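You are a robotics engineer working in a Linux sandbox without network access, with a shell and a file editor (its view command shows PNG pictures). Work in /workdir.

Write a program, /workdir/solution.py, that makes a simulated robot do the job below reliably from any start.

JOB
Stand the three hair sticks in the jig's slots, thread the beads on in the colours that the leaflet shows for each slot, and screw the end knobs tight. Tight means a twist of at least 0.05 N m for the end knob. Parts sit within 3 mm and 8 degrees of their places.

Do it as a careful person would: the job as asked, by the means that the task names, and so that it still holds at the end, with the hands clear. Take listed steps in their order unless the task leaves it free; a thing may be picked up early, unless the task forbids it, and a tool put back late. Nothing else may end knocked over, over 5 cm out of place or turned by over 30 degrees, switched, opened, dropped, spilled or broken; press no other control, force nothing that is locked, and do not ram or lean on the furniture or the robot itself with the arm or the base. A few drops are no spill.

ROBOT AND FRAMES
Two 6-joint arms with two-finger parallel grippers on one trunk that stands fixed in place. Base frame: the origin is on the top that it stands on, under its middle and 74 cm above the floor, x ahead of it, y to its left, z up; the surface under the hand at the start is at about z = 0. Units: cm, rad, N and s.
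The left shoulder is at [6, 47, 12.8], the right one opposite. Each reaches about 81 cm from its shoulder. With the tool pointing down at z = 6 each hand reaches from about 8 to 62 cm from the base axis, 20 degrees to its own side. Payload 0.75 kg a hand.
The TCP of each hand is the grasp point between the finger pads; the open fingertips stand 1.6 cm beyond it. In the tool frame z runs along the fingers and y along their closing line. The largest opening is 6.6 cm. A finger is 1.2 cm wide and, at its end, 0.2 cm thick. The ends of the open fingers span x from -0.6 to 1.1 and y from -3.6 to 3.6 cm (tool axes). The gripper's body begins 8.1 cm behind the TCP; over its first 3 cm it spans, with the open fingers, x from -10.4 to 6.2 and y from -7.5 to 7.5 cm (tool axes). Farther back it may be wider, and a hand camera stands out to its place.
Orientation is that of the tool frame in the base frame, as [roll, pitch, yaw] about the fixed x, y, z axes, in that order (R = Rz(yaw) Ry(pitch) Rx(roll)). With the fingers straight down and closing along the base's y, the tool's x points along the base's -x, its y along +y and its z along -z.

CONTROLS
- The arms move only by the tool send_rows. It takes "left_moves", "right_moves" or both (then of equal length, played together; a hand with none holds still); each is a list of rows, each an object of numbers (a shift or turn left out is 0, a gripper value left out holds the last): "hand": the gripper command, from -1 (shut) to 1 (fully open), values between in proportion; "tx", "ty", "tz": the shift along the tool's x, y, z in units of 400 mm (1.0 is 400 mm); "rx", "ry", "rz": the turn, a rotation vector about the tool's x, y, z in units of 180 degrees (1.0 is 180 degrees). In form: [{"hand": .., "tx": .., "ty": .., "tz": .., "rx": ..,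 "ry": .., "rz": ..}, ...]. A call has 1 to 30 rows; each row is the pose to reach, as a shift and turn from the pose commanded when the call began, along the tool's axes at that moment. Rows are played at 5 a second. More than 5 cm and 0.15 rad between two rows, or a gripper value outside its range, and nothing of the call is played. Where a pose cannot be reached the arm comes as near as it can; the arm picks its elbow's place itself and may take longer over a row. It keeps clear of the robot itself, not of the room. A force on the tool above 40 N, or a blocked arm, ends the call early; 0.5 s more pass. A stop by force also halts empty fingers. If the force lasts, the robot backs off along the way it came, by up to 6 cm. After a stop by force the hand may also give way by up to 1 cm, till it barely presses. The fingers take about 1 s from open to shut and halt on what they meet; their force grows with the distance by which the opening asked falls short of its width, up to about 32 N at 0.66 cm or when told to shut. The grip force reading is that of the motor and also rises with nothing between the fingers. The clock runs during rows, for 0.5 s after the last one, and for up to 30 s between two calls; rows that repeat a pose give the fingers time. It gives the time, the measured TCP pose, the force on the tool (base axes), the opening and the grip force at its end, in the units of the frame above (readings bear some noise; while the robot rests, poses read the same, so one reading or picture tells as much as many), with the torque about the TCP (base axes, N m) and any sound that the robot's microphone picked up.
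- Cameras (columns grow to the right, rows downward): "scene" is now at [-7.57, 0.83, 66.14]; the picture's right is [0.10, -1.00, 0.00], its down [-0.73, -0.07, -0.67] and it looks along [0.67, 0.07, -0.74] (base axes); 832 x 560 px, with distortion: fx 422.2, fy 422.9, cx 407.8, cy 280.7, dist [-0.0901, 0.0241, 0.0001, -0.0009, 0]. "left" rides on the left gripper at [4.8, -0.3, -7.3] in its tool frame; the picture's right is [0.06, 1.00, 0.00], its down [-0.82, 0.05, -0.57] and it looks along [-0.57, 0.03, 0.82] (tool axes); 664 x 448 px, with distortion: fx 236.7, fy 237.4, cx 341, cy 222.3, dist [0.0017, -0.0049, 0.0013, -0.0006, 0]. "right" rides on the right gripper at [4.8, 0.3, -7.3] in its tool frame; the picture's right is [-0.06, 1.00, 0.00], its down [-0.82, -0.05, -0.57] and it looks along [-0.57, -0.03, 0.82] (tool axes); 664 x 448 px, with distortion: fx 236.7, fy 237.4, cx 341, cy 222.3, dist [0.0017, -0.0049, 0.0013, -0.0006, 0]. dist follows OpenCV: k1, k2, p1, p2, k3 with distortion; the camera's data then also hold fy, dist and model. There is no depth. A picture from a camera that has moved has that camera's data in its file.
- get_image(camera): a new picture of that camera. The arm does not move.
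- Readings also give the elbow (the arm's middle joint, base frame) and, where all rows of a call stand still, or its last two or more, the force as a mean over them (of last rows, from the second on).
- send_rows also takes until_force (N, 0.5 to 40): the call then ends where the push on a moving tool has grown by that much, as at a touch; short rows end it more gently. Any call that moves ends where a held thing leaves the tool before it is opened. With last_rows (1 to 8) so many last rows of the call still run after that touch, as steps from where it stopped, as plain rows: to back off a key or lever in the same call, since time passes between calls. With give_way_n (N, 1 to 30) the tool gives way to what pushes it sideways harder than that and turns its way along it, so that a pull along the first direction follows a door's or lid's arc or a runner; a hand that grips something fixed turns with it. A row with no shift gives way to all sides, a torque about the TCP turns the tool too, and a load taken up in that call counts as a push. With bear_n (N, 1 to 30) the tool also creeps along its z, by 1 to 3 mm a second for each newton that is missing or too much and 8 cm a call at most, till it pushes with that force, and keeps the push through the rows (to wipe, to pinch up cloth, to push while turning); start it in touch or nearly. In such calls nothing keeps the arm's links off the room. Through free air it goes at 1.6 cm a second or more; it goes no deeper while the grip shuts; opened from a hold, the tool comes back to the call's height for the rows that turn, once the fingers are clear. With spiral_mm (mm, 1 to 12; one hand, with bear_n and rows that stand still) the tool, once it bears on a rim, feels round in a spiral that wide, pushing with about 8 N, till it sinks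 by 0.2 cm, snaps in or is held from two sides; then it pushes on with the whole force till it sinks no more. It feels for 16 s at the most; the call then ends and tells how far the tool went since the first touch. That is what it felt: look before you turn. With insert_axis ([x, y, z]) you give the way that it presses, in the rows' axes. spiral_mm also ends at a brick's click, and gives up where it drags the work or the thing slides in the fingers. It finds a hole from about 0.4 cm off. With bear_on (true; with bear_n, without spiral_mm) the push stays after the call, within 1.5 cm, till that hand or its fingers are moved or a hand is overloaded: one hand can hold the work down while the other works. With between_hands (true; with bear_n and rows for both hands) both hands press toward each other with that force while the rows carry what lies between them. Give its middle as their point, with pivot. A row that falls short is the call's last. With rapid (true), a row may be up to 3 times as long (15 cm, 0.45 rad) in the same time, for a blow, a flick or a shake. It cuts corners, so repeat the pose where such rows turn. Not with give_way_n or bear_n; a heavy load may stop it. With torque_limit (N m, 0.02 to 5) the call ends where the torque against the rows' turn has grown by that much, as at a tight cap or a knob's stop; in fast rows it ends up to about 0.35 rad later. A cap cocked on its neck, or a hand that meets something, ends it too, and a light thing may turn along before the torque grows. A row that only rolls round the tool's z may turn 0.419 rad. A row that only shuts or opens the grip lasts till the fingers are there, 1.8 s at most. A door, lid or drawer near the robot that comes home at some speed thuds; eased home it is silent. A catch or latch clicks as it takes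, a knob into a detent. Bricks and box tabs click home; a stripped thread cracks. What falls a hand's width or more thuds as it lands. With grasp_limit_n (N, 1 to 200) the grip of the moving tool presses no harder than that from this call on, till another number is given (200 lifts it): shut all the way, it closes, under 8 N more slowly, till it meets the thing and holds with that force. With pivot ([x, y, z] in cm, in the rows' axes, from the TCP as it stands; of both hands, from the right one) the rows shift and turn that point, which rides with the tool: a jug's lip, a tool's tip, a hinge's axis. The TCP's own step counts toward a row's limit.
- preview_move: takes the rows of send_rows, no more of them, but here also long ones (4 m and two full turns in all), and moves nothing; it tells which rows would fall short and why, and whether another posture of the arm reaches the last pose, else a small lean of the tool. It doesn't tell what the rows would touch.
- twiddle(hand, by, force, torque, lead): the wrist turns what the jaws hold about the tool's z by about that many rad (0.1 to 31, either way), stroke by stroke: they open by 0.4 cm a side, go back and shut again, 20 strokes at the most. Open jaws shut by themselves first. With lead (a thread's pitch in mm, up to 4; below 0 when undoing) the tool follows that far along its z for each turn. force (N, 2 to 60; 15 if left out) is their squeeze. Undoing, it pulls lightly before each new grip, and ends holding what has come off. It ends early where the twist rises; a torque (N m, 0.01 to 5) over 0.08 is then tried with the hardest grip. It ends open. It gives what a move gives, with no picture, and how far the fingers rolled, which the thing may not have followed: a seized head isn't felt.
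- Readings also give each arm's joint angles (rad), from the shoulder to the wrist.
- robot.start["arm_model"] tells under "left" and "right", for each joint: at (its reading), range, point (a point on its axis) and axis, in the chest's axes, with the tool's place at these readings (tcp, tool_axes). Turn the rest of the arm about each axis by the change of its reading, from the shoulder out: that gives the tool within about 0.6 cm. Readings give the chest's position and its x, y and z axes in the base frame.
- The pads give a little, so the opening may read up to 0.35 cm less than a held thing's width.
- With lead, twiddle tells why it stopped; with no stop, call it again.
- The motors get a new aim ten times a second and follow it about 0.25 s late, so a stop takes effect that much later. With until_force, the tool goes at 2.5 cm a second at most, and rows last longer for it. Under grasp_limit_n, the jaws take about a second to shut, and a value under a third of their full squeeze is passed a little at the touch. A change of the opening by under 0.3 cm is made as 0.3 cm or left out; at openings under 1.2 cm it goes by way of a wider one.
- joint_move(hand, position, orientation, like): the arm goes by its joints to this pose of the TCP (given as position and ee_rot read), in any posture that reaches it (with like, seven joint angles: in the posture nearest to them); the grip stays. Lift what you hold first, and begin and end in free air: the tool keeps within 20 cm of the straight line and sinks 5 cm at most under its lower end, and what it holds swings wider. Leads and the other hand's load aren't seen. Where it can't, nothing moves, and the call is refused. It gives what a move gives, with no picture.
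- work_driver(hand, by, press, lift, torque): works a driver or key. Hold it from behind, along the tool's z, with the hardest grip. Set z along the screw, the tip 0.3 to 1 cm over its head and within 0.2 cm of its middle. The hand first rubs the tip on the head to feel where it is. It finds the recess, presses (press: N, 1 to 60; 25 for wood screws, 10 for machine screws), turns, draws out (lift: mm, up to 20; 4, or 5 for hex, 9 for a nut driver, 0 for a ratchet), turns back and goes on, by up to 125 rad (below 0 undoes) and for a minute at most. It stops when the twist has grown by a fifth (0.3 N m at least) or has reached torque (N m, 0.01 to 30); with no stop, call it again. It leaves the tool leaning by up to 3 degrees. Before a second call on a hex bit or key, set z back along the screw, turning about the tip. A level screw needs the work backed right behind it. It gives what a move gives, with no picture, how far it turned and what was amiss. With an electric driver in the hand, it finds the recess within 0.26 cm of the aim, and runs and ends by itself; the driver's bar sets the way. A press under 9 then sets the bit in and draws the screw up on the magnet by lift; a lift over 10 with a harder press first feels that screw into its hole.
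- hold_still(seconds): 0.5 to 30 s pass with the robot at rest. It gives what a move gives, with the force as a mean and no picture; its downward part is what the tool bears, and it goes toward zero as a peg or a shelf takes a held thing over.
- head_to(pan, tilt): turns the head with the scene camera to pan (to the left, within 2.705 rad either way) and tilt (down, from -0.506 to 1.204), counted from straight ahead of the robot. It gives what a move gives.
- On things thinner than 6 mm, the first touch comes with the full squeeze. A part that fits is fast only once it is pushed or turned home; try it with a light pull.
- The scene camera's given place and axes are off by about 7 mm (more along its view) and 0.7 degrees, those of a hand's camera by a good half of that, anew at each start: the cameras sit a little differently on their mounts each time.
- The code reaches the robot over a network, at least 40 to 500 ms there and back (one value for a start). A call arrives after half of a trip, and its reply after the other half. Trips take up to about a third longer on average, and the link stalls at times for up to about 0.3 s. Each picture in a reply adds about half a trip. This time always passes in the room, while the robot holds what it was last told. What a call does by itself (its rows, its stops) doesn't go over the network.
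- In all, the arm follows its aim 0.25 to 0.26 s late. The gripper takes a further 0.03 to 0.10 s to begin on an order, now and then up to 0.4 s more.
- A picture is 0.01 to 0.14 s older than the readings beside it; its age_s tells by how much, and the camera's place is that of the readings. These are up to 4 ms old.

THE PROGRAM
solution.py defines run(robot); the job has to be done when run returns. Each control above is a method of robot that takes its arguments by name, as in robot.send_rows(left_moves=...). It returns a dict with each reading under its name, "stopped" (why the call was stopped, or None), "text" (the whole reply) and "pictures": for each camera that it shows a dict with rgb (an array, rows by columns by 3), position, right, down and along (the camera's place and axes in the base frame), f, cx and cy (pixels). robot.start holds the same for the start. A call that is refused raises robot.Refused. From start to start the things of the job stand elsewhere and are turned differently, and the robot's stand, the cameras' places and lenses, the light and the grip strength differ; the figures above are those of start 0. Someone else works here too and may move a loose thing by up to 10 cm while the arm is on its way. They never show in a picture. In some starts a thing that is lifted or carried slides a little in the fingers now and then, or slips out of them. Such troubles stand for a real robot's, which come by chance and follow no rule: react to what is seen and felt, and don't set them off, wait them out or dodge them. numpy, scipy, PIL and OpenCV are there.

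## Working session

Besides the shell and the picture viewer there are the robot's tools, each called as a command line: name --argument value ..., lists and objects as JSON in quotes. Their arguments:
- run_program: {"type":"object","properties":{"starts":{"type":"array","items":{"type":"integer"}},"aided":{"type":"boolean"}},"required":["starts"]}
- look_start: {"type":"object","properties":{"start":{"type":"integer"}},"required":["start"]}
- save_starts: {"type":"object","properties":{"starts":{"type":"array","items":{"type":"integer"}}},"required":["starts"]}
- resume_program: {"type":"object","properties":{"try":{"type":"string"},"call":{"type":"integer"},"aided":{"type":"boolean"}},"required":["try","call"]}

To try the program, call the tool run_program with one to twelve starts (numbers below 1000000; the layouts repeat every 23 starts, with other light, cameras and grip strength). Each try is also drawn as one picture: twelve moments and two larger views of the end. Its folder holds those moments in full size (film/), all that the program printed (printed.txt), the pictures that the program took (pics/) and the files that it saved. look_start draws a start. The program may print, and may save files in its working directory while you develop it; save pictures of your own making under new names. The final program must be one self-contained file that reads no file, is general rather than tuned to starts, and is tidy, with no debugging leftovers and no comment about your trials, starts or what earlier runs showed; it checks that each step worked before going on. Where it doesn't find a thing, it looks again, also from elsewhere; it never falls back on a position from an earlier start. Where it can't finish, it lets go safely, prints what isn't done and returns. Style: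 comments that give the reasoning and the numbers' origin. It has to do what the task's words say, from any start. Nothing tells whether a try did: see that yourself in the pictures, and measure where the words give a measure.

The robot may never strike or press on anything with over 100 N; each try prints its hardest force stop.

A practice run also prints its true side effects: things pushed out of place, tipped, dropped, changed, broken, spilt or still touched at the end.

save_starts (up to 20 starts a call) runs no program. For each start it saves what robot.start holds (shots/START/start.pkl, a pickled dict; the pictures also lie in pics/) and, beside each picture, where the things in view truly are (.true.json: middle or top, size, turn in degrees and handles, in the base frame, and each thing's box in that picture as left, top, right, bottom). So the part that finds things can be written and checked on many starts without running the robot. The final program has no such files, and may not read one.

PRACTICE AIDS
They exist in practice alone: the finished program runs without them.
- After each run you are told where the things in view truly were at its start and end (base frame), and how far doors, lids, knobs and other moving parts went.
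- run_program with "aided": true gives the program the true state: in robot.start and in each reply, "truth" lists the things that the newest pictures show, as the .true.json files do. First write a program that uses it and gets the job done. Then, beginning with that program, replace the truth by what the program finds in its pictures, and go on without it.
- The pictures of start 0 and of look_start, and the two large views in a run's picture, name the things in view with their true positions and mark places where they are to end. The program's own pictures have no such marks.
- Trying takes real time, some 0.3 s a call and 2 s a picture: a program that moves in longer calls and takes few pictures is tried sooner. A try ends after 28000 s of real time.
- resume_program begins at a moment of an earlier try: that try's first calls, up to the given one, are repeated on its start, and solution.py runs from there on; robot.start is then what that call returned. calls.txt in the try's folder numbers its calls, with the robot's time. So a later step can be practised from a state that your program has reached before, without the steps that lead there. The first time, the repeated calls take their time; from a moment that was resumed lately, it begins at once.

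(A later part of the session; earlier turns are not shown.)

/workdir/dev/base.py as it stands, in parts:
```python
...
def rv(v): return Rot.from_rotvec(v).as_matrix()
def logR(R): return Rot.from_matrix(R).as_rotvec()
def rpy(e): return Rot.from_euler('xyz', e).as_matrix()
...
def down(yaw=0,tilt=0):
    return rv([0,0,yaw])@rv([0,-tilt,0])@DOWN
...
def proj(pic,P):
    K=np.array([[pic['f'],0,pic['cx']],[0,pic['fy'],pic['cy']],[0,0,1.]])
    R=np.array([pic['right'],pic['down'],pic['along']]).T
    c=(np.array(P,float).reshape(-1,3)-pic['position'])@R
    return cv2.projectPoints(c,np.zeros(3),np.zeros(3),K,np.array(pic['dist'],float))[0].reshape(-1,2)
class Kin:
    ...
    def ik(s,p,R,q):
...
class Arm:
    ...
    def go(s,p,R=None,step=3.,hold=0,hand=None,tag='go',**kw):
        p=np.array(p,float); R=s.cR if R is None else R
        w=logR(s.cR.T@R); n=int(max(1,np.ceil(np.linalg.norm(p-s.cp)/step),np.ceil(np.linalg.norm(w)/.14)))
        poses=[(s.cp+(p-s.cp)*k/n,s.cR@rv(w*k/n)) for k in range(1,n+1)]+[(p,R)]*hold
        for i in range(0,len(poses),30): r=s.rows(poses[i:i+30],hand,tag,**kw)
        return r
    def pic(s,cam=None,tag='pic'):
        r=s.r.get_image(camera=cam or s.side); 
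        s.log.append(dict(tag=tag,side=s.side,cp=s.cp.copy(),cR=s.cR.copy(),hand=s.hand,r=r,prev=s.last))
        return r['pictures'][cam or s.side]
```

View /workdir/v/a.png

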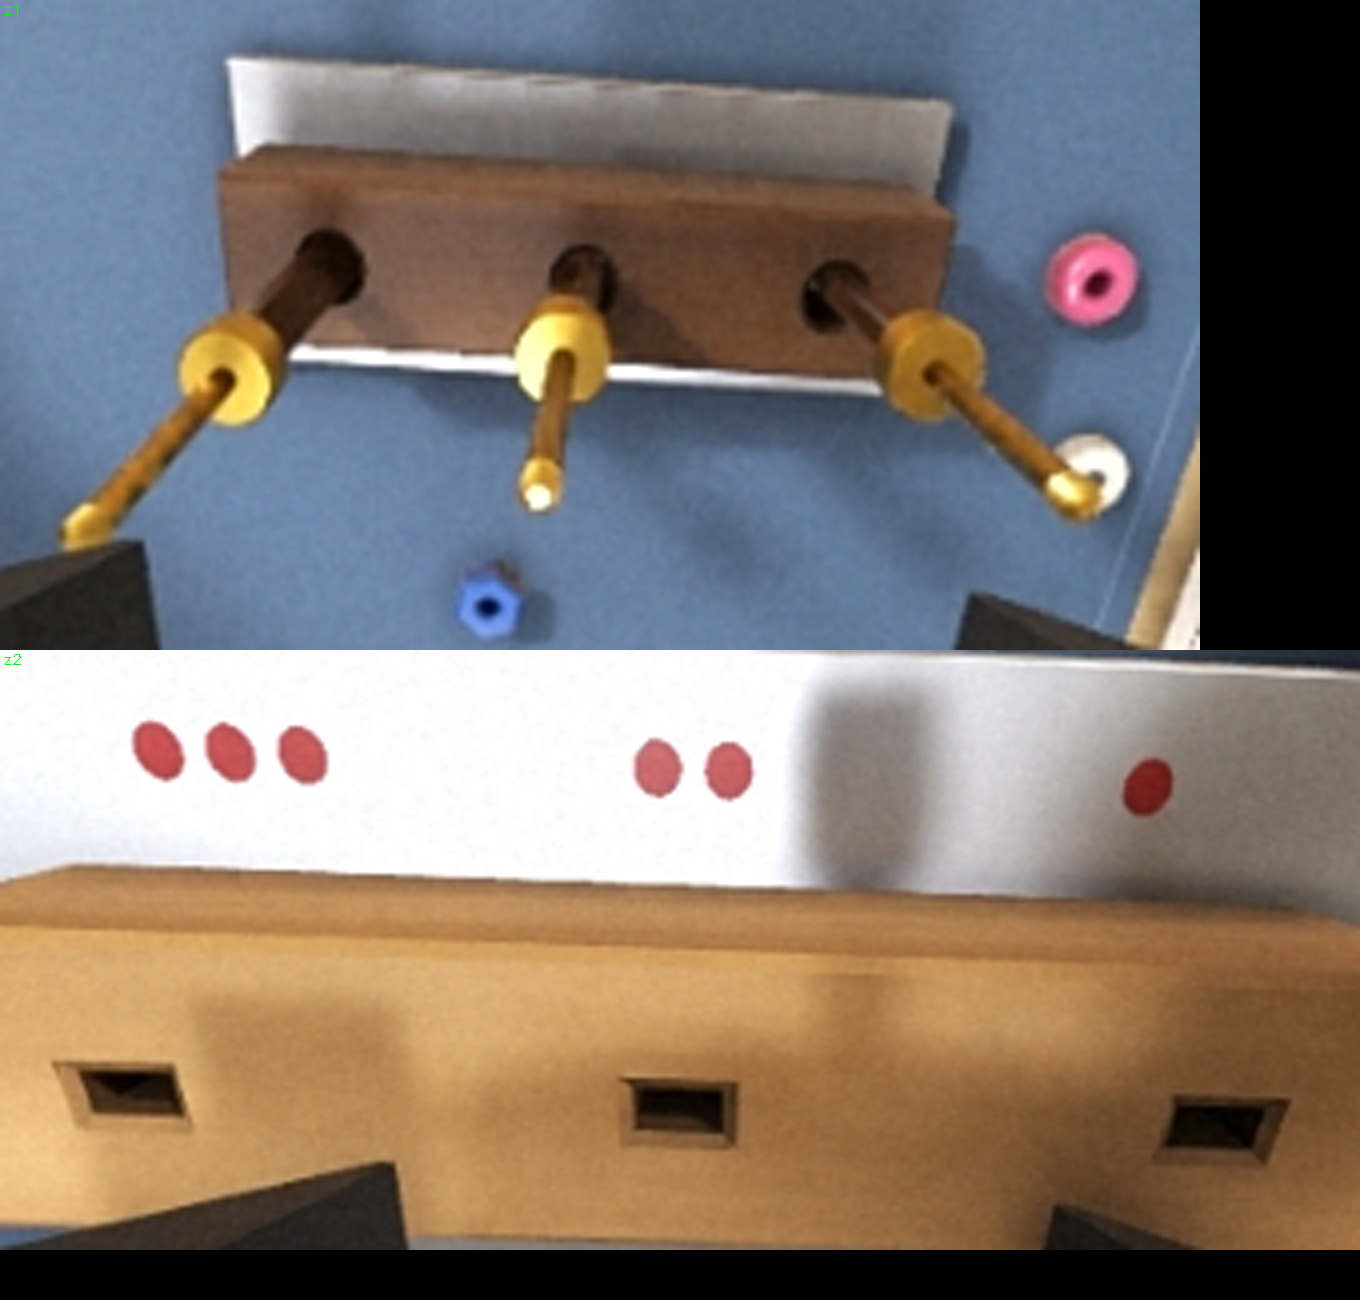

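View /workdir/v/b.png

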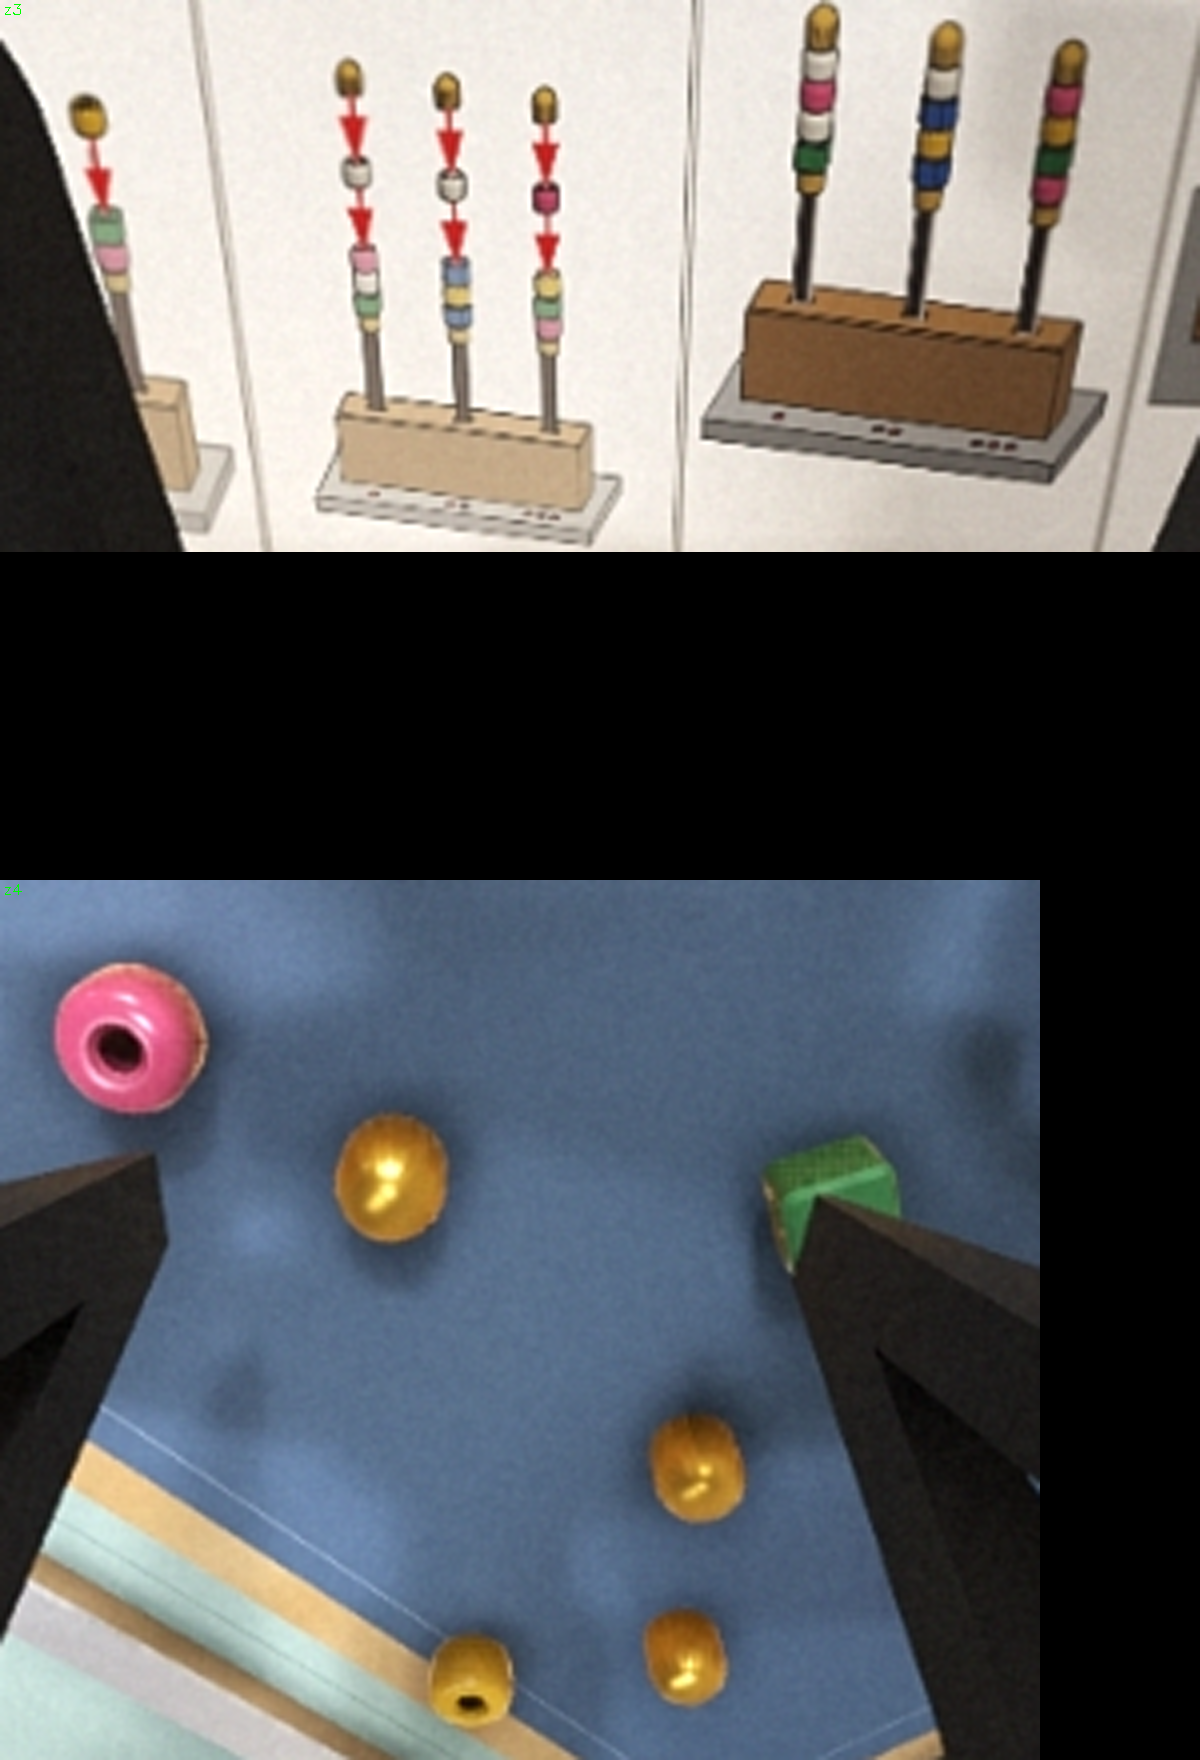

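```bash
cd /workdir; cat > dev/a1.py <<'E'
import sys; sys.path.insert(0,'dev')
from base import *
log=pickle.load(open('runs/003_start0/log.pkl','rb'))
st=pickle.load(open('shots/0/start.pkl','rb'))
k=Kin(st['arm_model']['left'])
pq=None
for e in log:
    r=e['r']
    if 'left_position' not in r: continue
    q=np.array(r['left_joint angles'])[[0,1,3,4,5,6]]
    qm,_=k.ik(np.array(r['left_position']),rpy(r['left_ee_rot']),q)
    qc,_=k.ik(e['cp'],e['cR'],q)
    f=lambda v:' '.join('%6.1f'%x for x in v*1000)
    print(e['tag'][:2],f(qc-qm),'|',f(qm-pq) if pq is not None else '', '|',f(qm-q) if e['tag']!='step' else '')
    pq=qm
print(log[1]['r']['taken'], log[1]['r']['truth'].__class__)
print(st['arm_model']['left'])
E
python3 dev/a1.py
```

```text
go   -6.0   -9.7   12.4    3.7  -10.8   -5.2 |  |   -0.3    0.6    0.8   -0.6   -1.1    0.2
go   -7.9    7.6   16.1    3.7  -15.4   -6.7 |   -4.7   10.6  170.2    0.0 -197.3   -5.2 |   -0.0    0.2    0.0   -0.5    0.6   -0.0
go   -7.0    3.8    1.7    4.1    2.3  -12.6 |   -0.5    3.8   14.5   -1.3  -18.3 -1564.3 |    1.5   -1.0    0.5   -1.8   -0.8    0.7
go   -3.4    3.9  -11.1    4.7    3.7   -0.2 |   75.9   18.1  -38.2    0.4   32.2 1637.8 |    0.4    0.1    0.3   -1.5   -1.6    0.5
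go    1.7   -2.3  -11.6    8.8    7.7    7.1 |  493.2  384.9 -442.3   -3.7   59.8  491.1 |   -0.3    0.9    0.1    0.8    1.2   -1.5
go   -3.0   -4.5    9.9    9.5    1.1   -2.3 |    4.8   50.2  217.0   -0.7 -279.9    9.2 |   -0.6    0.1    0.1    0.1    0.3   -0.3
go   -2.7    0.4    6.6    9.9   -0.6   -1.2 |   -0.3   41.7   78.3   -0.4 -120.0   -1.1 |   -0.9   -0.2    0.4   -0.3   -0.6   -1.4
go   -2.4  -22.2   -8.7    9.1    1.2   -1.0 |   -0.3  -41.7 -104.1    0.7  181.8   -0.1 |   -1.2    0.1    1.3    1.5   -0.8   -1.6
st   -5.9  -17.2   -6.2    9.3    0.9   -3.6 |   -0.0   -0.6   -8.6   -0.2    2.1   -0.9 | 
st   -5.7  -12.7   -9.4    9.5    2.4   -2.3 |   -3.8   -0.0   -3.1   -0.2    0.3   -4.7 | 
st   -5.0   -7.5  -14.0   10.3    3.9   -3.9 |   -4.1   -0.8   -1.7   -0.8    0.3   -1.9 | 
st   -6.6   -4.2   -9.6    9.7    1.2   -5.3 |   -1.9    1.2  -10.7    0.6    4.5   -2.1 | 
st   -4.9    0.2  -11.0   10.5    3.2   -3.8 |   -5.2    0.1   -5.0   -0.8   -0.1   -5.0 | 
st   -5.5    0.6   -8.1   10.6    2.8   -3.4 |   -2.8    4.2   -9.4   -0.0    2.3   -3.8 | 
st   -2.1   -4.4   -1.0   10.6    0.7    0.0 |   -0.0    0.5   -0.6    0.0    0.2   -0.0 | 
st    1.2   -9.1    6.0   10.6   -1.6    2.3 |    0.2    0.2   -0.6    0.0    0.4    1.2 | 
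st    0.3  -13.6    8.6   10.5   -2.6    1.4 |    4.4    0.0    3.7    0.1   -0.9    4.5 | 
st    0.8  -17.6   11.5    9.7   -3.6    2.1 |    2.9   -0.4    3.4    0.8   -0.8    2.7 | 
st   -1.0  -22.1   11.5   11.0   -4.9    0.0 |    5.3    0.0    6.2   -1.3   -0.5    5.6 | 
st   -0.2  -22.7    8.0   10.9   -3.7    0.7 |    2.8   -3.9    9.7    0.1   -2.9    2.8 | 
st   -0.6  -21.5    5.6   10.9   -2.5    0.4 |    3.9   -5.6    8.6    0.1   -3.0    3.9 | 
st    2.6  -20.1    5.2   10.8   -3.5    3.5 |    0.5   -5.8    6.5    0.0   -0.7    0.5 | 
st    3.0  -19.4    6.9   10.9   -3.2    3.9 |    3.2   -5.1    4.3   -0.0   -2.1    3.3 | 
st    3.8  -22.4    9.6   10.7   -5.7    4.8 |    2.8   -1.3    3.3    0.1    0.9    2.8 | 
st   -0.4  -19.7    8.5   10.6   -7.4    0.6 |    7.9   -7.0    7.1    0.2    0.0    7.8 | 
st    0.3  -21.2    6.0   10.5   -3.4    1.3 |    2.9   -2.8    8.3    0.0   -5.6    3.0 | 
st   -3.2  -16.6   -0.2   10.6   -1.7   -0.3 |   -0.1   -0.2    0.3   -0.0   -0.1   -2.1 | 
st   -6.4  -12.1   -6.5   10.6    0.0   -3.4 |   -0.5   -0.3    0.4   -0.0   -0.1   -0.5 | 
st   -4.7   -8.2  -11.2   10.7    0.9   -1.8 |   -5.3    0.4   -1.3   -0.1    0.8   -5.3 | 
st   -5.3   -3.4  -10.5   10.9   -0.3   -2.4 |   -3.0   -0.4   -6.8   -0.2    2.9   -3.0 | 
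st   -5.0    1.0   -7.7   11.1   -1.9   -3.1 |   -3.9   -0.1   -8.9   -0.2    3.3   -2.9 | 
st   -2.7    1.7   -7.3   11.9   -0.8   -2.0 |   -5.9    3.7   -6.6   -0.8    0.7   -4.7 | 
st   -5.2   -3.0   -0.1   10.5   -1.9   -2.2 |   -0.9    0.0   -0.7    1.4   -0.8   -3.2 | 
st   -3.6   -7.8    6.0   10.5   -3.1   -2.6 |   -5.1    0.2    0.4   -0.0   -0.6   -3.0 | 
st   -5.3  -12.5    6.3   11.2   -2.2   -4.5 |   -1.7    0.1    6.1   -0.7   -2.7   -1.5 | 
st   -3.6  -17.4    5.4   11.2   -4.8   -0.8 |   -5.2    0.4    7.2    0.0    0.9   -7.2 | 
st   -5.2  -19.7    4.0   11.2   -2.5   -2.4 |   -1.9   -2.3    7.7   -0.0   -4.0   -1.8 | 
st   -4.6  -21.5    6.2   11.3   -2.8   -1.8 |   -4.2   -2.7    4.1   -0.1   -1.4   -4.1 | 
st   -1.1  -16.6   -0.7   11.3   -0.9    1.7 |    0.0   -0.4    0.6   -0.0   -0.2    0.0 | 
st   -1.6  -10.8   -8.0   11.2    0.5   -0.8 |    4.0   -1.2    1.0    0.1    0.3    6.0 | 
st   -0.9   -7.6  -12.4   11.1    1.7   -0.1 |    2.8    1.4   -2.0    0.1    0.6    2.8 | 
st   -0.8   -2.9  -10.1   11.2    1.8    0.1 |    3.3   -0.0   -8.6   -0.1    1.6    3.3 | 
st   -0.6    1.5  -10.1   11.9   -0.6    0.0 |    3.3    0.2   -6.5   -0.7    4.2    3.4 | 
st    0.4    5.0  -13.6   11.9    2.2    1.0 |    2.4    1.1   -2.9   -0.0   -1.0    2.4 | 
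st   -1.9    3.8  -12.0   11.9    1.7   -1.2 |    5.6    5.9   -8.2    0.0    2.4    5.6 | 
st   -0.3    3.2  -11.3   12.0    4.6    0.4 |    1.8    5.4   -7.2   -0.1   -1.0    1.8 | 
st    1.2    2.6   -8.5   12.0    2.3    2.0 |    1.8    5.3   -9.5    0.0    4.2    1.7 | 
st    0.4    2.8  -10.6   11.8    1.2    1.1 |    4.2    4.5   -4.6    0.1    3.0    4.1 | 
st   -1.2    1.4   -9.6   11.8    1.6   -0.4 |    4.8    6.2   -7.7    0.0    1.6    4.8 | 
st    0.2    1.6   -7.5   11.8   -0.7    1.1 |    1.9    4.6   -8.9    0.0    4.3    1.8 | 
st   -3.0   -3.6    0.2   11.8   -3.2   -2.2 |   -0.0    0.4   -0.9    0.0    0.5   -0.0 | 
st   -6.1   -8.1    6.3   11.8   -4.8   -3.3 |   -0.2   -0.2    0.6   -0.0   -0.4   -2.1 | 
st   -6.4  -12.3    7.8   11.8   -3.4   -3.6 |   -3.0   -0.5    5.2    0.0   -3.3   -3.0 | 
st   -5.7  -16.7    8.7   12.5   -2.1   -3.1 |   -4.0   -0.4    5.7   -0.7   -3.2   -3.8 | 
st   -2.6  -22.0   10.3   11.6   -4.6   -1.7 |   -6.5    0.6    5.0    0.9    0.7   -4.7 | 
st   -3.1  -24.2   10.8   10.9   -5.0   -0.1 |   -2.8   -2.5    6.0    0.7   -1.4   -5.0 | 
st   -3.2  -23.9    5.4   10.9    0.2   -0.2 |    0.0   -1.8    0.8    0.0    1.0    0.0 | 
st   -3.3  -25.3    2.0   11.4   -2.9   -2.3 |    0.2   -0.1   -1.4   -0.5    9.4    2.1 | 
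st   -3.7  -23.3   -4.4   12.0   -2.1   -2.8 |    0.4   -3.5    1.6   -0.6    5.5    0.5 | 
st   -4.1  -21.6   -6.1   11.9   -2.1   -3.0 |    0.4   -3.1   -3.1    0.0    6.3    0.3 | 
st   -3.3  -19.1  -10.6   10.6    1.4    0.1 |   -0.8   -3.9   -0.4    1.3    2.8   -3.1 | 
st   -2.8  -19.5  -11.7   10.6    2.9    0.6 |   -0.5   -1.0   -3.8   -0.0    4.7   -0.6 | 
st   -2.8  -17.7   -5.6   10.6   -3.5    0.6 |   -0.0   -0.4   -1.2   -0.0    0.2    0.0 | 
st   -3.0  -16.5   -0.1   11.5   -5.3    0.2 |    0.2    0.1   -0.6   -0.8   -4.4    0.4 | 
st   -2.4  -14.3    3.8   10.2   -5.7    0.9 |   -0.5   -0.7    0.9    1.3   -5.9   -0.7 | 
st   -3.3  -12.1    8.2   11.0   -7.5   -0.2 |    0.9   -0.8    0.4   -0.8   -4.5    1.1 | 
st   -2.8  -10.4    6.2   11.1   -4.3    0.2 |   -0.5   -0.1    6.7   -0.1   -9.4   -0.4 | 
st   -3.5   -8.5    6.0   11.9   -3.9   -0.8 |    0.7   -0.3    4.9   -0.8   -6.7    1.0 | 
st   -3.2   -6.8    7.1   11.3   -4.5   -0.4 |   -0.3   -0.1    3.6    0.7   -5.6   -0.4 | 
st   -3.2   -4.5    5.9   11.4   -2.8   -0.5 |    0.0   -0.7    5.7   -0.1   -7.9    0.1 | 
st   -2.6   -3.5    4.8   11.3   -5.6    0.1 |   -0.7    0.7    5.6    0.1   -3.5   -0.6 | 
st   -2.2   -1.3    6.9   10.7   -4.9    0.6 |   -0.3   -0.5    2.4    0.6   -6.9   -0.4 | 
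st   -2.8   -1.1    6.4   10.7   -4.5   -0.0 |    0.5    1.6    5.0   -0.0   -6.6    0.6 | 
st   -3.0    1.2    5.9   11.5   -4.3   -0.5 |    0.2   -0.5    4.9   -0.8   -6.5    0.5 | 
st   -3.0   -0.3    0.4   11.5    2.7   -0.5 |    0.0   -0.3    1.1   -0.0   -0.8    0.0 | 
st   -2.1   -1.8   -4.4   11.4    4.8   -0.6 |   -0.9   -0.3    0.4    0.1    4.1    0.1 | 
st   -2.6   -4.8   -7.5   11.2    3.8   -1.0 |    0.5    1.2   -1.4    0.2    7.2    0.4 | 
st   -2.1   -6.6   -9.8   11.1    2.3   -0.4 |   -0.5    0.1   -2.2    0.2    7.7   -0.6 | 
st   -2.1   -7.5  -14.4   11.0    5.0    0.7 |    0.0   -0.7   -0.0    0.1    3.5   -1.0 | 
st   -2.1   -8.9  -11.4   10.9    3.3   -1.2 |   -0.1   -0.2   -7.7    0.1    7.9    1.9 | 
go   -3.0    6.3  -31.2   11.4   14.7   -3.4 |  238.9  511.4 -763.7   -0.9  245.8 -559.7 |    0.3   -0.8    1.3    0.8   -1.1   -1.0
go    2.0    4.8   -4.8   11.2    0.0    0.6 |   20.0   49.2  121.2    0.2 -180.6   21.0 |   -0.6   -0.6   -0.5    1.0    1.3    1.0
go    0.9   -4.7  -19.1   12.7    3.7    0.4 |    1.1    1.0 -305.1   -1.5  324.2    0.3 |    0.4    0.4   -3.6   -0.5    2.5   -0.7
go   -1.1  -15.0    2.7    2.5   -2.4    2.1 |   79.6 -807.2 1238.4 -947.6 -649.9 1277.1 |    1.0    1.2   -0.2   -0.1    1.7    2.3
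go   -3.0    6.8    5.4    0.8  -11.8    4.9 | -128.4  125.0   33.2 -110.8 -189.8  107.8 |   -0.3    0.2    1.0   -0.9    0.9    2.1Traceback (most recent call last):
  File "/workdir/dev/a1.py", line 16, in <module>
    print(log[1]['r']['taken'], log[1]['r']['truth'].__class__)
          ~~~~~~~~~~~^^^^^^^^^
KeyError: 'taken'
```

```bash
cd /workdir; cat > dev/a2.py <<'E'
import sys; sys.path.insert(0,'dev')
from base import *
import json
from scipy.optimize import least_squares
D={
'013':((0,0),dict(pn3=(218,44),pn1=(587,57),pf3=(262,200),pf1=(541,208),bn3=(213,112),bn1=(585,125),bf3=(233,185),bf1=(563,195),d0=(277,75),d1=(294,75),d2=(311,76),d3=(395,78),d4=(412,79),d5=(511,84),s3=(275,151),s2=(400,156),s1=(524,161),blue=(658,132),green=(175,181),green2=(361,243),pink=(16,30))),
'015':((797,0),dict(pn3=(959,40),pn1=(1430,57),bn3=(938,129),bn1=(1439,148),bf3=(977,219),bf1=(1403,232),d0=(1036,78),d1=(1057,79),d2=(1079,80),d3=(1186,84),d4=(1207,85),d5=(1333,89),s3=(1026,180),s2=(1192,186),s1=(1356,191),blue=(1510,150),green=(921,208),green2=(1148,277))),
'011':((797,538),dict(pn3=(1070,594),pn1=(1318,601),pf3=(1093,706),pf1=(1297,711),bn3=(1075,638),bn1=(1311,645),bf3=(1085,687),bf1=(1305,693),d0=(1109,615),d1=(1120,616),d2=(1132,616),d3=(1190,617),d4=(1201,618),d5=(1269,620),s3=(1112,664),s2=(1193,667),s1=(1274,669),blue=(1376,653),green=(1029,692),green2=(1165,742),yellow=(1118,752),pink=(931,582),yellow2=(934,730))),
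'002':((0,0),dict(pn3=(71,70),pn1=(272,73),pf3=(118,159),pf1=(289,164),bn3=(55,105),bn1=(241,106),bf3=(76,143),bf1=(254,147),d0=(104,85),d1=(113,86),d2=(122,86),d3=(167,87),d4=(177,87),d5=(232,88),s3=(89,124),s2=(152,126),s1=(217,128),blue=(331,117),blue2=(56,24),white=(338,236),white2=(375,238),pink2=(85,218),yellow=(151,200),green2=(187,190)))}
W=dict(blue=(32.2,32.1),green=(36.2,2.2),green2=(40.5,14),pink=(28.4,-2.7),yellow=(41.8,9.2),yellow2=(39.9,-8.3),blue2=(25.3,8.1),white=(45.8,31.3),white2=(45.9,35.8),pink2=(44.6,-.5))
pics={k:json.load(open(f'runs/003_start0/pics/{k}_left.json')) for k in D}
names=['x','y','yaw','pxn','pxf','py','pz','bx','by','bz','dx','dy','sy']
x0=np.r_[34,17.5,0,-4,4,9.5,.8,1.5,8,5,-3,.9,6,np.zeros(24)]
def model(x):
    X,Y,yaw,pxn,pxf,py,pz,bx,by,bz,dx,dy,sy=x[:13]
    M=dict(pn3=(pxn,-py,pz),pn1=(pxn,py,pz),pf3=(pxf,-py,pz),pf1=(pxf,py,pz),bn3=(-bx,-by,bz),bn1=(-bx,by,bz),bf3=(bx,-by,bz),bf1=(bx,by,bz),d0=(dx,-sy-dy,pz),d1=(dx,-sy,pz),d2=(dx,-sy+dy,pz),d3=(dx,-dy/2,pz),d4=(dx,dy/2,pz),d5=(dx,sy,pz),s1=(0,sy,bz),s2=(0,0,bz),s3=(0,-sy,bz))
    M={k:rv([0,0,yaw])@np.array(v)+[X,Y,0] for k,v in M.items()}
    M.update({k:np.r_[v,1.2] for k,v in W.items()})
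    return M
def res(x):
    M=model(x); out=[]
    for i,(k,(o,d)) in enumerate(D.items()):
        p=dict(pics[k]); c=x[13+6*i:19+6*i]; Q=rv(c[3:])
        p['position']=np.array(p['position'])+c[:3]
        for a in ['right','down','along']: p[a]=Q@np.array(p[a])
        uv=(np.array(list(d.values()))-o+.5)/1.2-.5
        out.append((proj(p,[M[n] for n in d])-uv).ravel())
    return np.concatenate(out)
s=least_squares(res,x0,loss='soft_l1',f_scale=.5)
print(dict(zip(names,s.x.round(3).tolist()))); print(np.std(s.fun))
for i,k in enumerate(D): c=s.x[13+6*i:19+6*i]; print(k,pics[k]['position'],c[:3],np.degrees(c[3:]))
E
python3 dev/a2.py
```

```text
{'x': 32.991, 'y': 17.02, 'yaw': 0.004, 'pxn': -4.108, 'pxf': 4.148, 'py': 9.366, 'pz': 1.438, 'bx': 1.563, 'by': 8.111, 'bz': 5.702, 'dx': -2.864, 'dy': 0.892, 'sy': 5.803}
0.8549310616264703
013 [29.51, 17.08, 19.3] [0.026 0.303 0.175] [-0.281  0.495 -1.326]
015 [29.46, 17.13, 15.4] [0.19  0.32  0.179] [-0.239  1.209 -1.15 ]
011 [29.52, 17.37, 27.81] [-0.026  0.438  0.12 ] [-0.453  0.575 -1.562]
002 [28.51, 39.97, 33.36] [ 0.072  0.374 -0.142] [-1.408  0.712 -1.648]
```

```bash
cd /workdir; cat > dev/e2.py <<'E'
def run(robot):
    log=[]
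    L=Arm(robot,'left',log); R=Arm(robot,'right',log)
    try:
        L.go([33,30,30],down(0))
        for p,y,t in [([33,17,28],0,0),([33,17,20],0,0),([33,23,18],0,0),([33,11,18],0,0),([33,17,18],-.8,0),([33,17,18],-1.5,0),([33,17,18],.7,0),([33,17,18],1.5,0),
                      ([30,17,18],2.4,0),([30,17,18],0,0),([28,17,18],0,.3),([36,17,18],0,-.3),([33,17,12],0,0),([33,17,18],0,0),([25,25,12],-.4,0),([22,8,12],0,0),([38,0,14],0.,0),([38,0,14],1.,0),([36,28,22],-1,0),([24,38,24],-1,0)]:
            if p[1]>26: L.go([L.cp[0],L.cp[1],24])
            L.go(p,down(y,t),hold=2); L.pic(tag='jig')
        L.go([29.3,39.9,21],down(0),hold=1,hand=0.); L.pic()
        L.go([29.3,39.9,14],down(0),hold=1); L.pic()
        L.go([29.2,39.9,11.2],down(0),hold=1); L.pic()
        r=L.go(L.cp,hold=4,hand=-1.,grasp_limit_n=15); print(r['text']); L.pic()
        L.go([29.2,39.9,20],step=2,hold=1); L.pic()
        L.go([24,15,25],hold=1); L.pic()
        R.go([25,-20,22],down(1.2,.6))
        R.go([21,3,19],down(1.3,.96),hold=1); R.pic(); L.pic('scene')
        R.go([22,8,19],down(1.3,.96),hold=1); R.pic()
        for y in [-.5,-1,-1.5,-2]:
            L.go(L.cp,down(y),hold=1); R.pic()
        R.go([22,8,14],down(1.3,.96),hold=1); R.pic()
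        for y in [-1.5,-1,-.5,0]:
            L.go(L.cp,down(y),hold=1); R.pic()
        R.go([21,2,26],down(1.3,.96),hold=1); R.pic()
        L.go(L.cp,down(-1.85),hold=1); R.pic()
    finally:
        pickle.dump(log,open('log.pkl','wb'))
E
cat dev/base.py dev/e2.py > solution.py
```

```text
(no output)
```

run_program --starts '[0]' --aided true

```text
start 0: the program ran to its end; ended at 98 s after 83 calls; force stops 1, the hardest at 43 N; side effects: none; picture: runs/004_start0/film.png
truly, at the start (base frame, cm): hair stick middle [29.3, 40.2, 8.6], turned -66.0 degrees; green bead middle [36.2, 2.2, 0.6], turned 155.0 degrees; white bead middle [45.8, 31.3, 0.6], turned -161.0 degrees; pink bead middle [44.6, -0.5, 0.6], turned -46.0 degrees; white bead middle [45.9, 35.8, 0.6], turned 124.0 degrees; hair stick middle [33.8, 40.5, 8.6], turned -131.0 degrees; blue bead middle [25.3, 8.1, 0.6], turned -64.0 degrees; yellow bead middle [39.9, -8.3, 0.6], turned -71.0 degrees; blue bead middle [32.2, 32.1, 0.6], turned 19.0 degrees; white bead middle [48.4, -10.3, 0.6], turned -110.0 degrees; hair stick middle [38.8, 40.6, 8.6], turned -21.0 degrees; pink bead middle [44.8, 40.0, 0.6], turned 142.0 degrees; green bead middle [40.5, 14.0, 0.6], turned -53.0 degrees; yellow bead middle [41.8, 9.2, 0.6], turned 57.0 degrees; pink bead middle [28.4, -2.7, 0.6], turned -164.0 degrees; end knob middle [31.8, -1.7, 0.7], turned -160.0 degrees
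truly, at the end (base frame, cm): hair stick middle [29.3, 40.1, 8.5], turned -57.0 degrees; green bead middle [36.2, 2.2, 0.6], turned 155.0 degrees; white bead middle [45.8, 31.3, 0.6], turned -161.0 degrees; white bead middle [45.9, 35.8, 0.6], turned 124.0 degrees; hair stick middle [34.8, 40.5, 8.5], turned -75.0 degrees; blue bead middle [25.3, 8.1, 0.6], turned -64.0 degrees; blue bead middle [32.2, 32.1, 0.6], turned 19.0 degrees; hair stick middle [38.5, 39.5, 8.5], turned -9.0 degrees; pink bead middle [44.8, 40.0, 0.6], turned 142.0 degrees; green bead middle [40.5, 14.0, 0.6], turned -53.0 degrees; yellow bead middle [41.8, 9.2, 0.6], turned 57.0 degrees; pink bead middle [28.4, -2.7, 0.6], turned -164.0 degrees; end knob middle [31.8, -1.7, 0.7], turned -160.0 degrees; end knob middle [38.6, -1.8, 0.7], turned -59.0 degrees; beading jig middle [33.0, 17.0, 2.8], turned -90.0 degrees; thumb nut middle [21.2, -13.6, 0.8], turned -90.0 degrees
STOP stopped in row 4 (left hand): the force on the tool passed its limit at 43 N (the readings are from after the stop); the commanded pose is now the measured one
time_s: 63.4
left_position: [37.76, 41.42, 8.18]
left_ee_rot: [3.112, 0.133, 2.984]
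left_force: [-8.2, 10.4, 36.4]
left_mean force: [-8.8, 9.98, 36.18]
left_ft_torque: [1.39, -0.13, 0.44]
left_gripper_width: 0.0
left_grasp_force: 13.3
left_joint angles: [0.195, -0.072, 0.0, 2.175, -0.044, 0.909, 0.063]
left_elbow: [9.68, 46.31, 43.21]
right_position: [39.5, -47.03, 20.3]
right_ee_rot: [-3.14, -0.014, -3.138]
right_force: [-0.6, 0.3, 0.5]
right_mean force: [-0.01, 0.14, -0.17]
right_ft_torque: [-0.01, 0.0, 0.05]
right_gripper_width: 6.59
right_grasp_force: 0.0
right_joint angles: [0.0, -0.068, 0.0, 1.735, -0.002, 1.489, -0.003]
right_elbow: [9.89, -46.98, 43.09]
left joints allow a turn about the tool's z of: [2.967, -2.967]
chest position: [0.02, -0.0, 12.8]
chest axes: [[1.0, 0.0, 0.0004], [0.0, 1.0, 0.0005], [-0.0004, -0.0005, 1.0]]
head pan, tilt: [0.098, 0.831]
stops so far: 1, the hardest at 43 N
```

```bash
cd /workdir; python3 - <<'E'
import sys; sys.path.insert(0,'dev')
from base import *
log=pickle.load(open('runs/004_start0/log.pkl','rb'))
for e in log:
    r=e['r']
    if 'left_position' in r:
        s=e['side']
        extra=[l for l in r['text'].split('\n') if not l.split(':')[0] in r and 'joints allow' not in l]
        print(s,e['cp'],r[s+'_position'],np.degrees(logR(rpy(r[s+'_ee_rot'])@e['cR'].T)).round(1),r[s+'_joint angles'],r['stopped'],extra)
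E
```

```text
left [33. 30. 30.] [32.82, 30.05, 30.27] [ 0.  -0.4 -0.2] [0.565, -0.115, 0.0, 1.452, -0.003, 1.801, 0.562] None []
left [33. 17. 28.] [32.91, 17.07, 28.14] [ 0.7  0.1 -0.2] [0.841, 0.182, 0.0, 1.157, -0.007, 1.813, 0.836] None []
left [33. 17. 20.] [33.23, 16.65, 19.41] [ 1.2  0.5 -0.1] [0.843, 0.182, 0.0, 1.452, -0.007, 1.531, 0.841] None []
left [33. 23. 18.] [33.19, 22.95, 17.3] [1.1 0.5 0. ] [0.728, 0.04, 0.0, 1.707, -0.007, 1.414, 0.73] None []
left [33. 11. 18.] [32.85, 11.24, 17.59] [ 0.7 -0.1 -0.2] [0.93, 0.316, 0.0, 1.319, -0.009, 1.515, 0.927] None []
left [33. 17. 18.] [33.16, 16.88, 17.26] [1.2 0.2 0.3] [0.843, 0.178, 0.0, 1.527, -0.01, 1.454, 0.049] None []
left [33. 17. 18.] [33.12, 16.97, 17.32] [1.3 0.3 0.1] [0.841, 0.176, 0.0, 1.527, -0.012, 1.457, -0.654] None []
left [33. 17. 18.] [33.1, 17.0, 17.36] [ 1.3  0.2 -0.3] [0.841, 0.175, 0.0, 1.529, -0.012, 1.457, 1.538] None []
left [33. 17. 18.] [33.13, 17.0, 17.39] [ 1.2  0.2 -0. ] [0.841, 0.175, 0.0, 1.529, -0.012, 1.456, 2.34] None []
left [30. 17. 18.] [31.06, 17.01, 17.29] [  1.2   0.3 -12.7] [0.881, 0.129, 0.0, 1.592, -0.012, 1.436, 3.06] None []
left [30. 17. 18.] [30.91, 17.08, 17.32] [  0.9   0.3 -12.6] [0.88, 0.124, 0.0, 1.6, -0.007, 1.435, 0.66] None []
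left [28. 17. 18.] [29.07, 17.48, 17.44] [  1.1   0.3 -12.7] [1.025, -0.059, 0.0, 1.85, -0.241, 1.168, 0.874] None []
left [36. 17. 18.] [36.69, 15.81, 17.87] [  0.7  -0.1 -12.6] [0.731, 0.471, 0.0, 1.094, 0.14, 1.843, 0.532] None []
left [33. 17. 12.] [34.08, 16.43, 11.14] [  1.    0.9 -12.9] [0.829, 0.258, 0.0, 1.623, -0.003, 1.285, 0.604] None []
left [33. 17. 18.] [33.99, 16.48, 16.59] [  1.5   1.3 -12.9] [0.829, 0.222, 0.0, 1.491, -0.003, 1.464, 0.604] None []
left [25. 25. 12.] [27.72, 25.62, 11.51] [  0.9   0.3 -12.5] [0.784, -0.093, 0.0, 2.065, -0.009, 1.183, 0.166] None []
left [22.  8. 12.] [21.0, 10.18, 11.65] [  1.   -0.3 -12.9] [1.19, 0.192, 0.0, 1.702, -0.012, 1.262, 0.967] None []
left [38.  0. 14.] [34.99, -1.01, 13.89] [  1.    0.  -12.5] [1.031, 0.902, 0.0, 0.429, -0.01, 1.824, 0.81] None []
left [38.  0. 14.] [35.07, -1.16, 13.23] [  1.2   0.2 -12.8] [1.031, 0.916, 0.0, 0.424, -0.01, 1.82, 1.805] None []
left [38.  0. 24.] [34.96, -0.96, 15.22] [  0.9   0.  -12.7] [1.031, 0.97, 0.0, 0.248, -0.01, 1.936, 1.805] None []
left [36. 28. 22.] [39.11, 26.65, 13.03] [  0.6   0.7 -12.6] [0.555, 0.152, 0.0, 1.707, -0.007, 1.299, -0.663] None []
left [36. 28. 24.] [38.85, 26.81, 14.59] [  0.9   1.1 -12.7] [0.555, 0.134, 0.0, 1.677, -0.007, 1.354, -0.667] None []
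left [24. 38. 24.] [29.75, 38.83, 15.28] [  0.3  -0.1 -12.8] [0.337, -0.321, 0.0, 2.159, -0.007, 1.306, -0.885] None []
left [29.3 39.9 21. ] [34.65, 39.59, 12.59] [ -0.1   0.7 -13.3] [0.25, -0.136, 0.0, 2.075, 0.003, 1.215, 0.016] None []
left [29.3 39.9 14. ] [36.42, 39.89, 8.73] [  0.3  -4.2 -11.6] [0.239, -0.079, 0.0, 2.154, -0.017, 0.997, 0.044] stopped in row 4 (left hand): the force on the tool passed its limit at 43 N (the readings are from after the stop); the commanded pose is now the measured one []
left [29.2 39.9 11.2] [37.75, 41.09, 8.33] [ 0.8 -7.9 -8.8] [0.202, -0.077, 0.0, 2.173, -0.038, 0.911, 0.07] None []
left [29.2 39.9 11.2] [37.76, 41.42, 8.18] [ 1.1 -7.7 -8.9] [0.195, -0.072, 0.0, 2.175, -0.044, 0.909, 0.063] None []
left [29.2 39.9 20. ] [35.43, 39.9, 13.98] [ -0.   -2.4 -12. ] [0.239, -0.166, 0.0, 2.056, -0.005, 1.21, 0.031] None []
left [24. 15. 25.] [25.21, 16.93, 18.77] [  0.4  -3.8 -11.9] [1.033, -0.021, 0.0, 1.733, -0.056, 1.396, 0.834] None []
right [ 25. -20.  22.] [24.84, -20.16, 21.99] [-0.4 -0.6 -0.2] [0.846, -0.454, 0.0, 2.154, 0.239, 0.883, -0.456] None []
right [21.  3. 19.] [21.04, 2.3, 17.95] [-1.5 -0.5 -0. ] [1.269, 0.075, 0.0, 1.925, 0.086, 0.206, -0.115] None []
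right [22.  8. 19.] [22.14, 7.56, 18.09] [-1.3 -0.6  0. ] [1.281, 0.234, 0.0, 1.702, 0.024, 0.264, -0.049] None []
left [24. 15. 25.] [25.3, 16.78, 18.87] [  0.6  -4.  -11.5] [1.037, -0.016, 0.0, 1.724, -0.063, 1.403, 0.346] None []
left [24. 15. 25.] [25.29, 16.78, 18.88] [  0.8  -3.8 -11.5] [1.037, -0.014, 0.0, 1.721, -0.063, 1.408, -0.154] None []
left [24. 15. 25.] [25.29, 16.76, 18.9] [  0.8  -3.7 -11.5] [1.037, -0.014, 0.0, 1.719, -0.063, 1.408, -0.656] None []
left [24. 15. 25.] [25.3, 16.74, 18.94] [  0.7  -3.8 -11.6] [1.037, -0.014, 0.0, 1.719, -0.061, 1.407, -1.157] None []
right [22.  8. 14.] [22.2, 7.99, 13.89] [-0.6 -0.8  0.1] [1.283, 0.302, 0.0, 1.761, 0.054, 0.126, -0.079] None []
left [24. 15. 25.] [25.3, 16.74, 18.96] [  0.8  -3.9 -11.9] [1.038, -0.014, 0.0, 1.717, -0.065, 1.408, -0.66] None []
left [24. 15. 25.] [25.27, 16.59, 18.96] [  0.5  -4.  -12.1] [1.04, -0.012, 0.0, 1.717, -0.061, 1.403, -0.164] None []
left [24. 15. 25.] [25.24, 16.69, 18.97] [  0.8  -3.8 -12.1] [1.04, -0.012, 0.0, 1.717, -0.063, 1.41, 0.337] None []
left [24. 15. 25.] [25.29, 16.66, 18.98] [  0.7  -4.  -11.7] [1.04, -0.012, 0.0, 1.716, -0.065, 1.407, 0.845] None []
right [21.  2. 26.] [20.92, 1.94, 24.14] [-2.4 -0.2  0.2] [1.267, 0.002, 0.0, 1.789, 0.049, 0.433, -0.079] None []
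left [24. 15. 25.] [25.27, 16.67, 18.98] [  0.7  -3.7 -11.7] [1.04, -0.01, 0.0, 1.714, -0.063, 1.41, -1.005] None []
```

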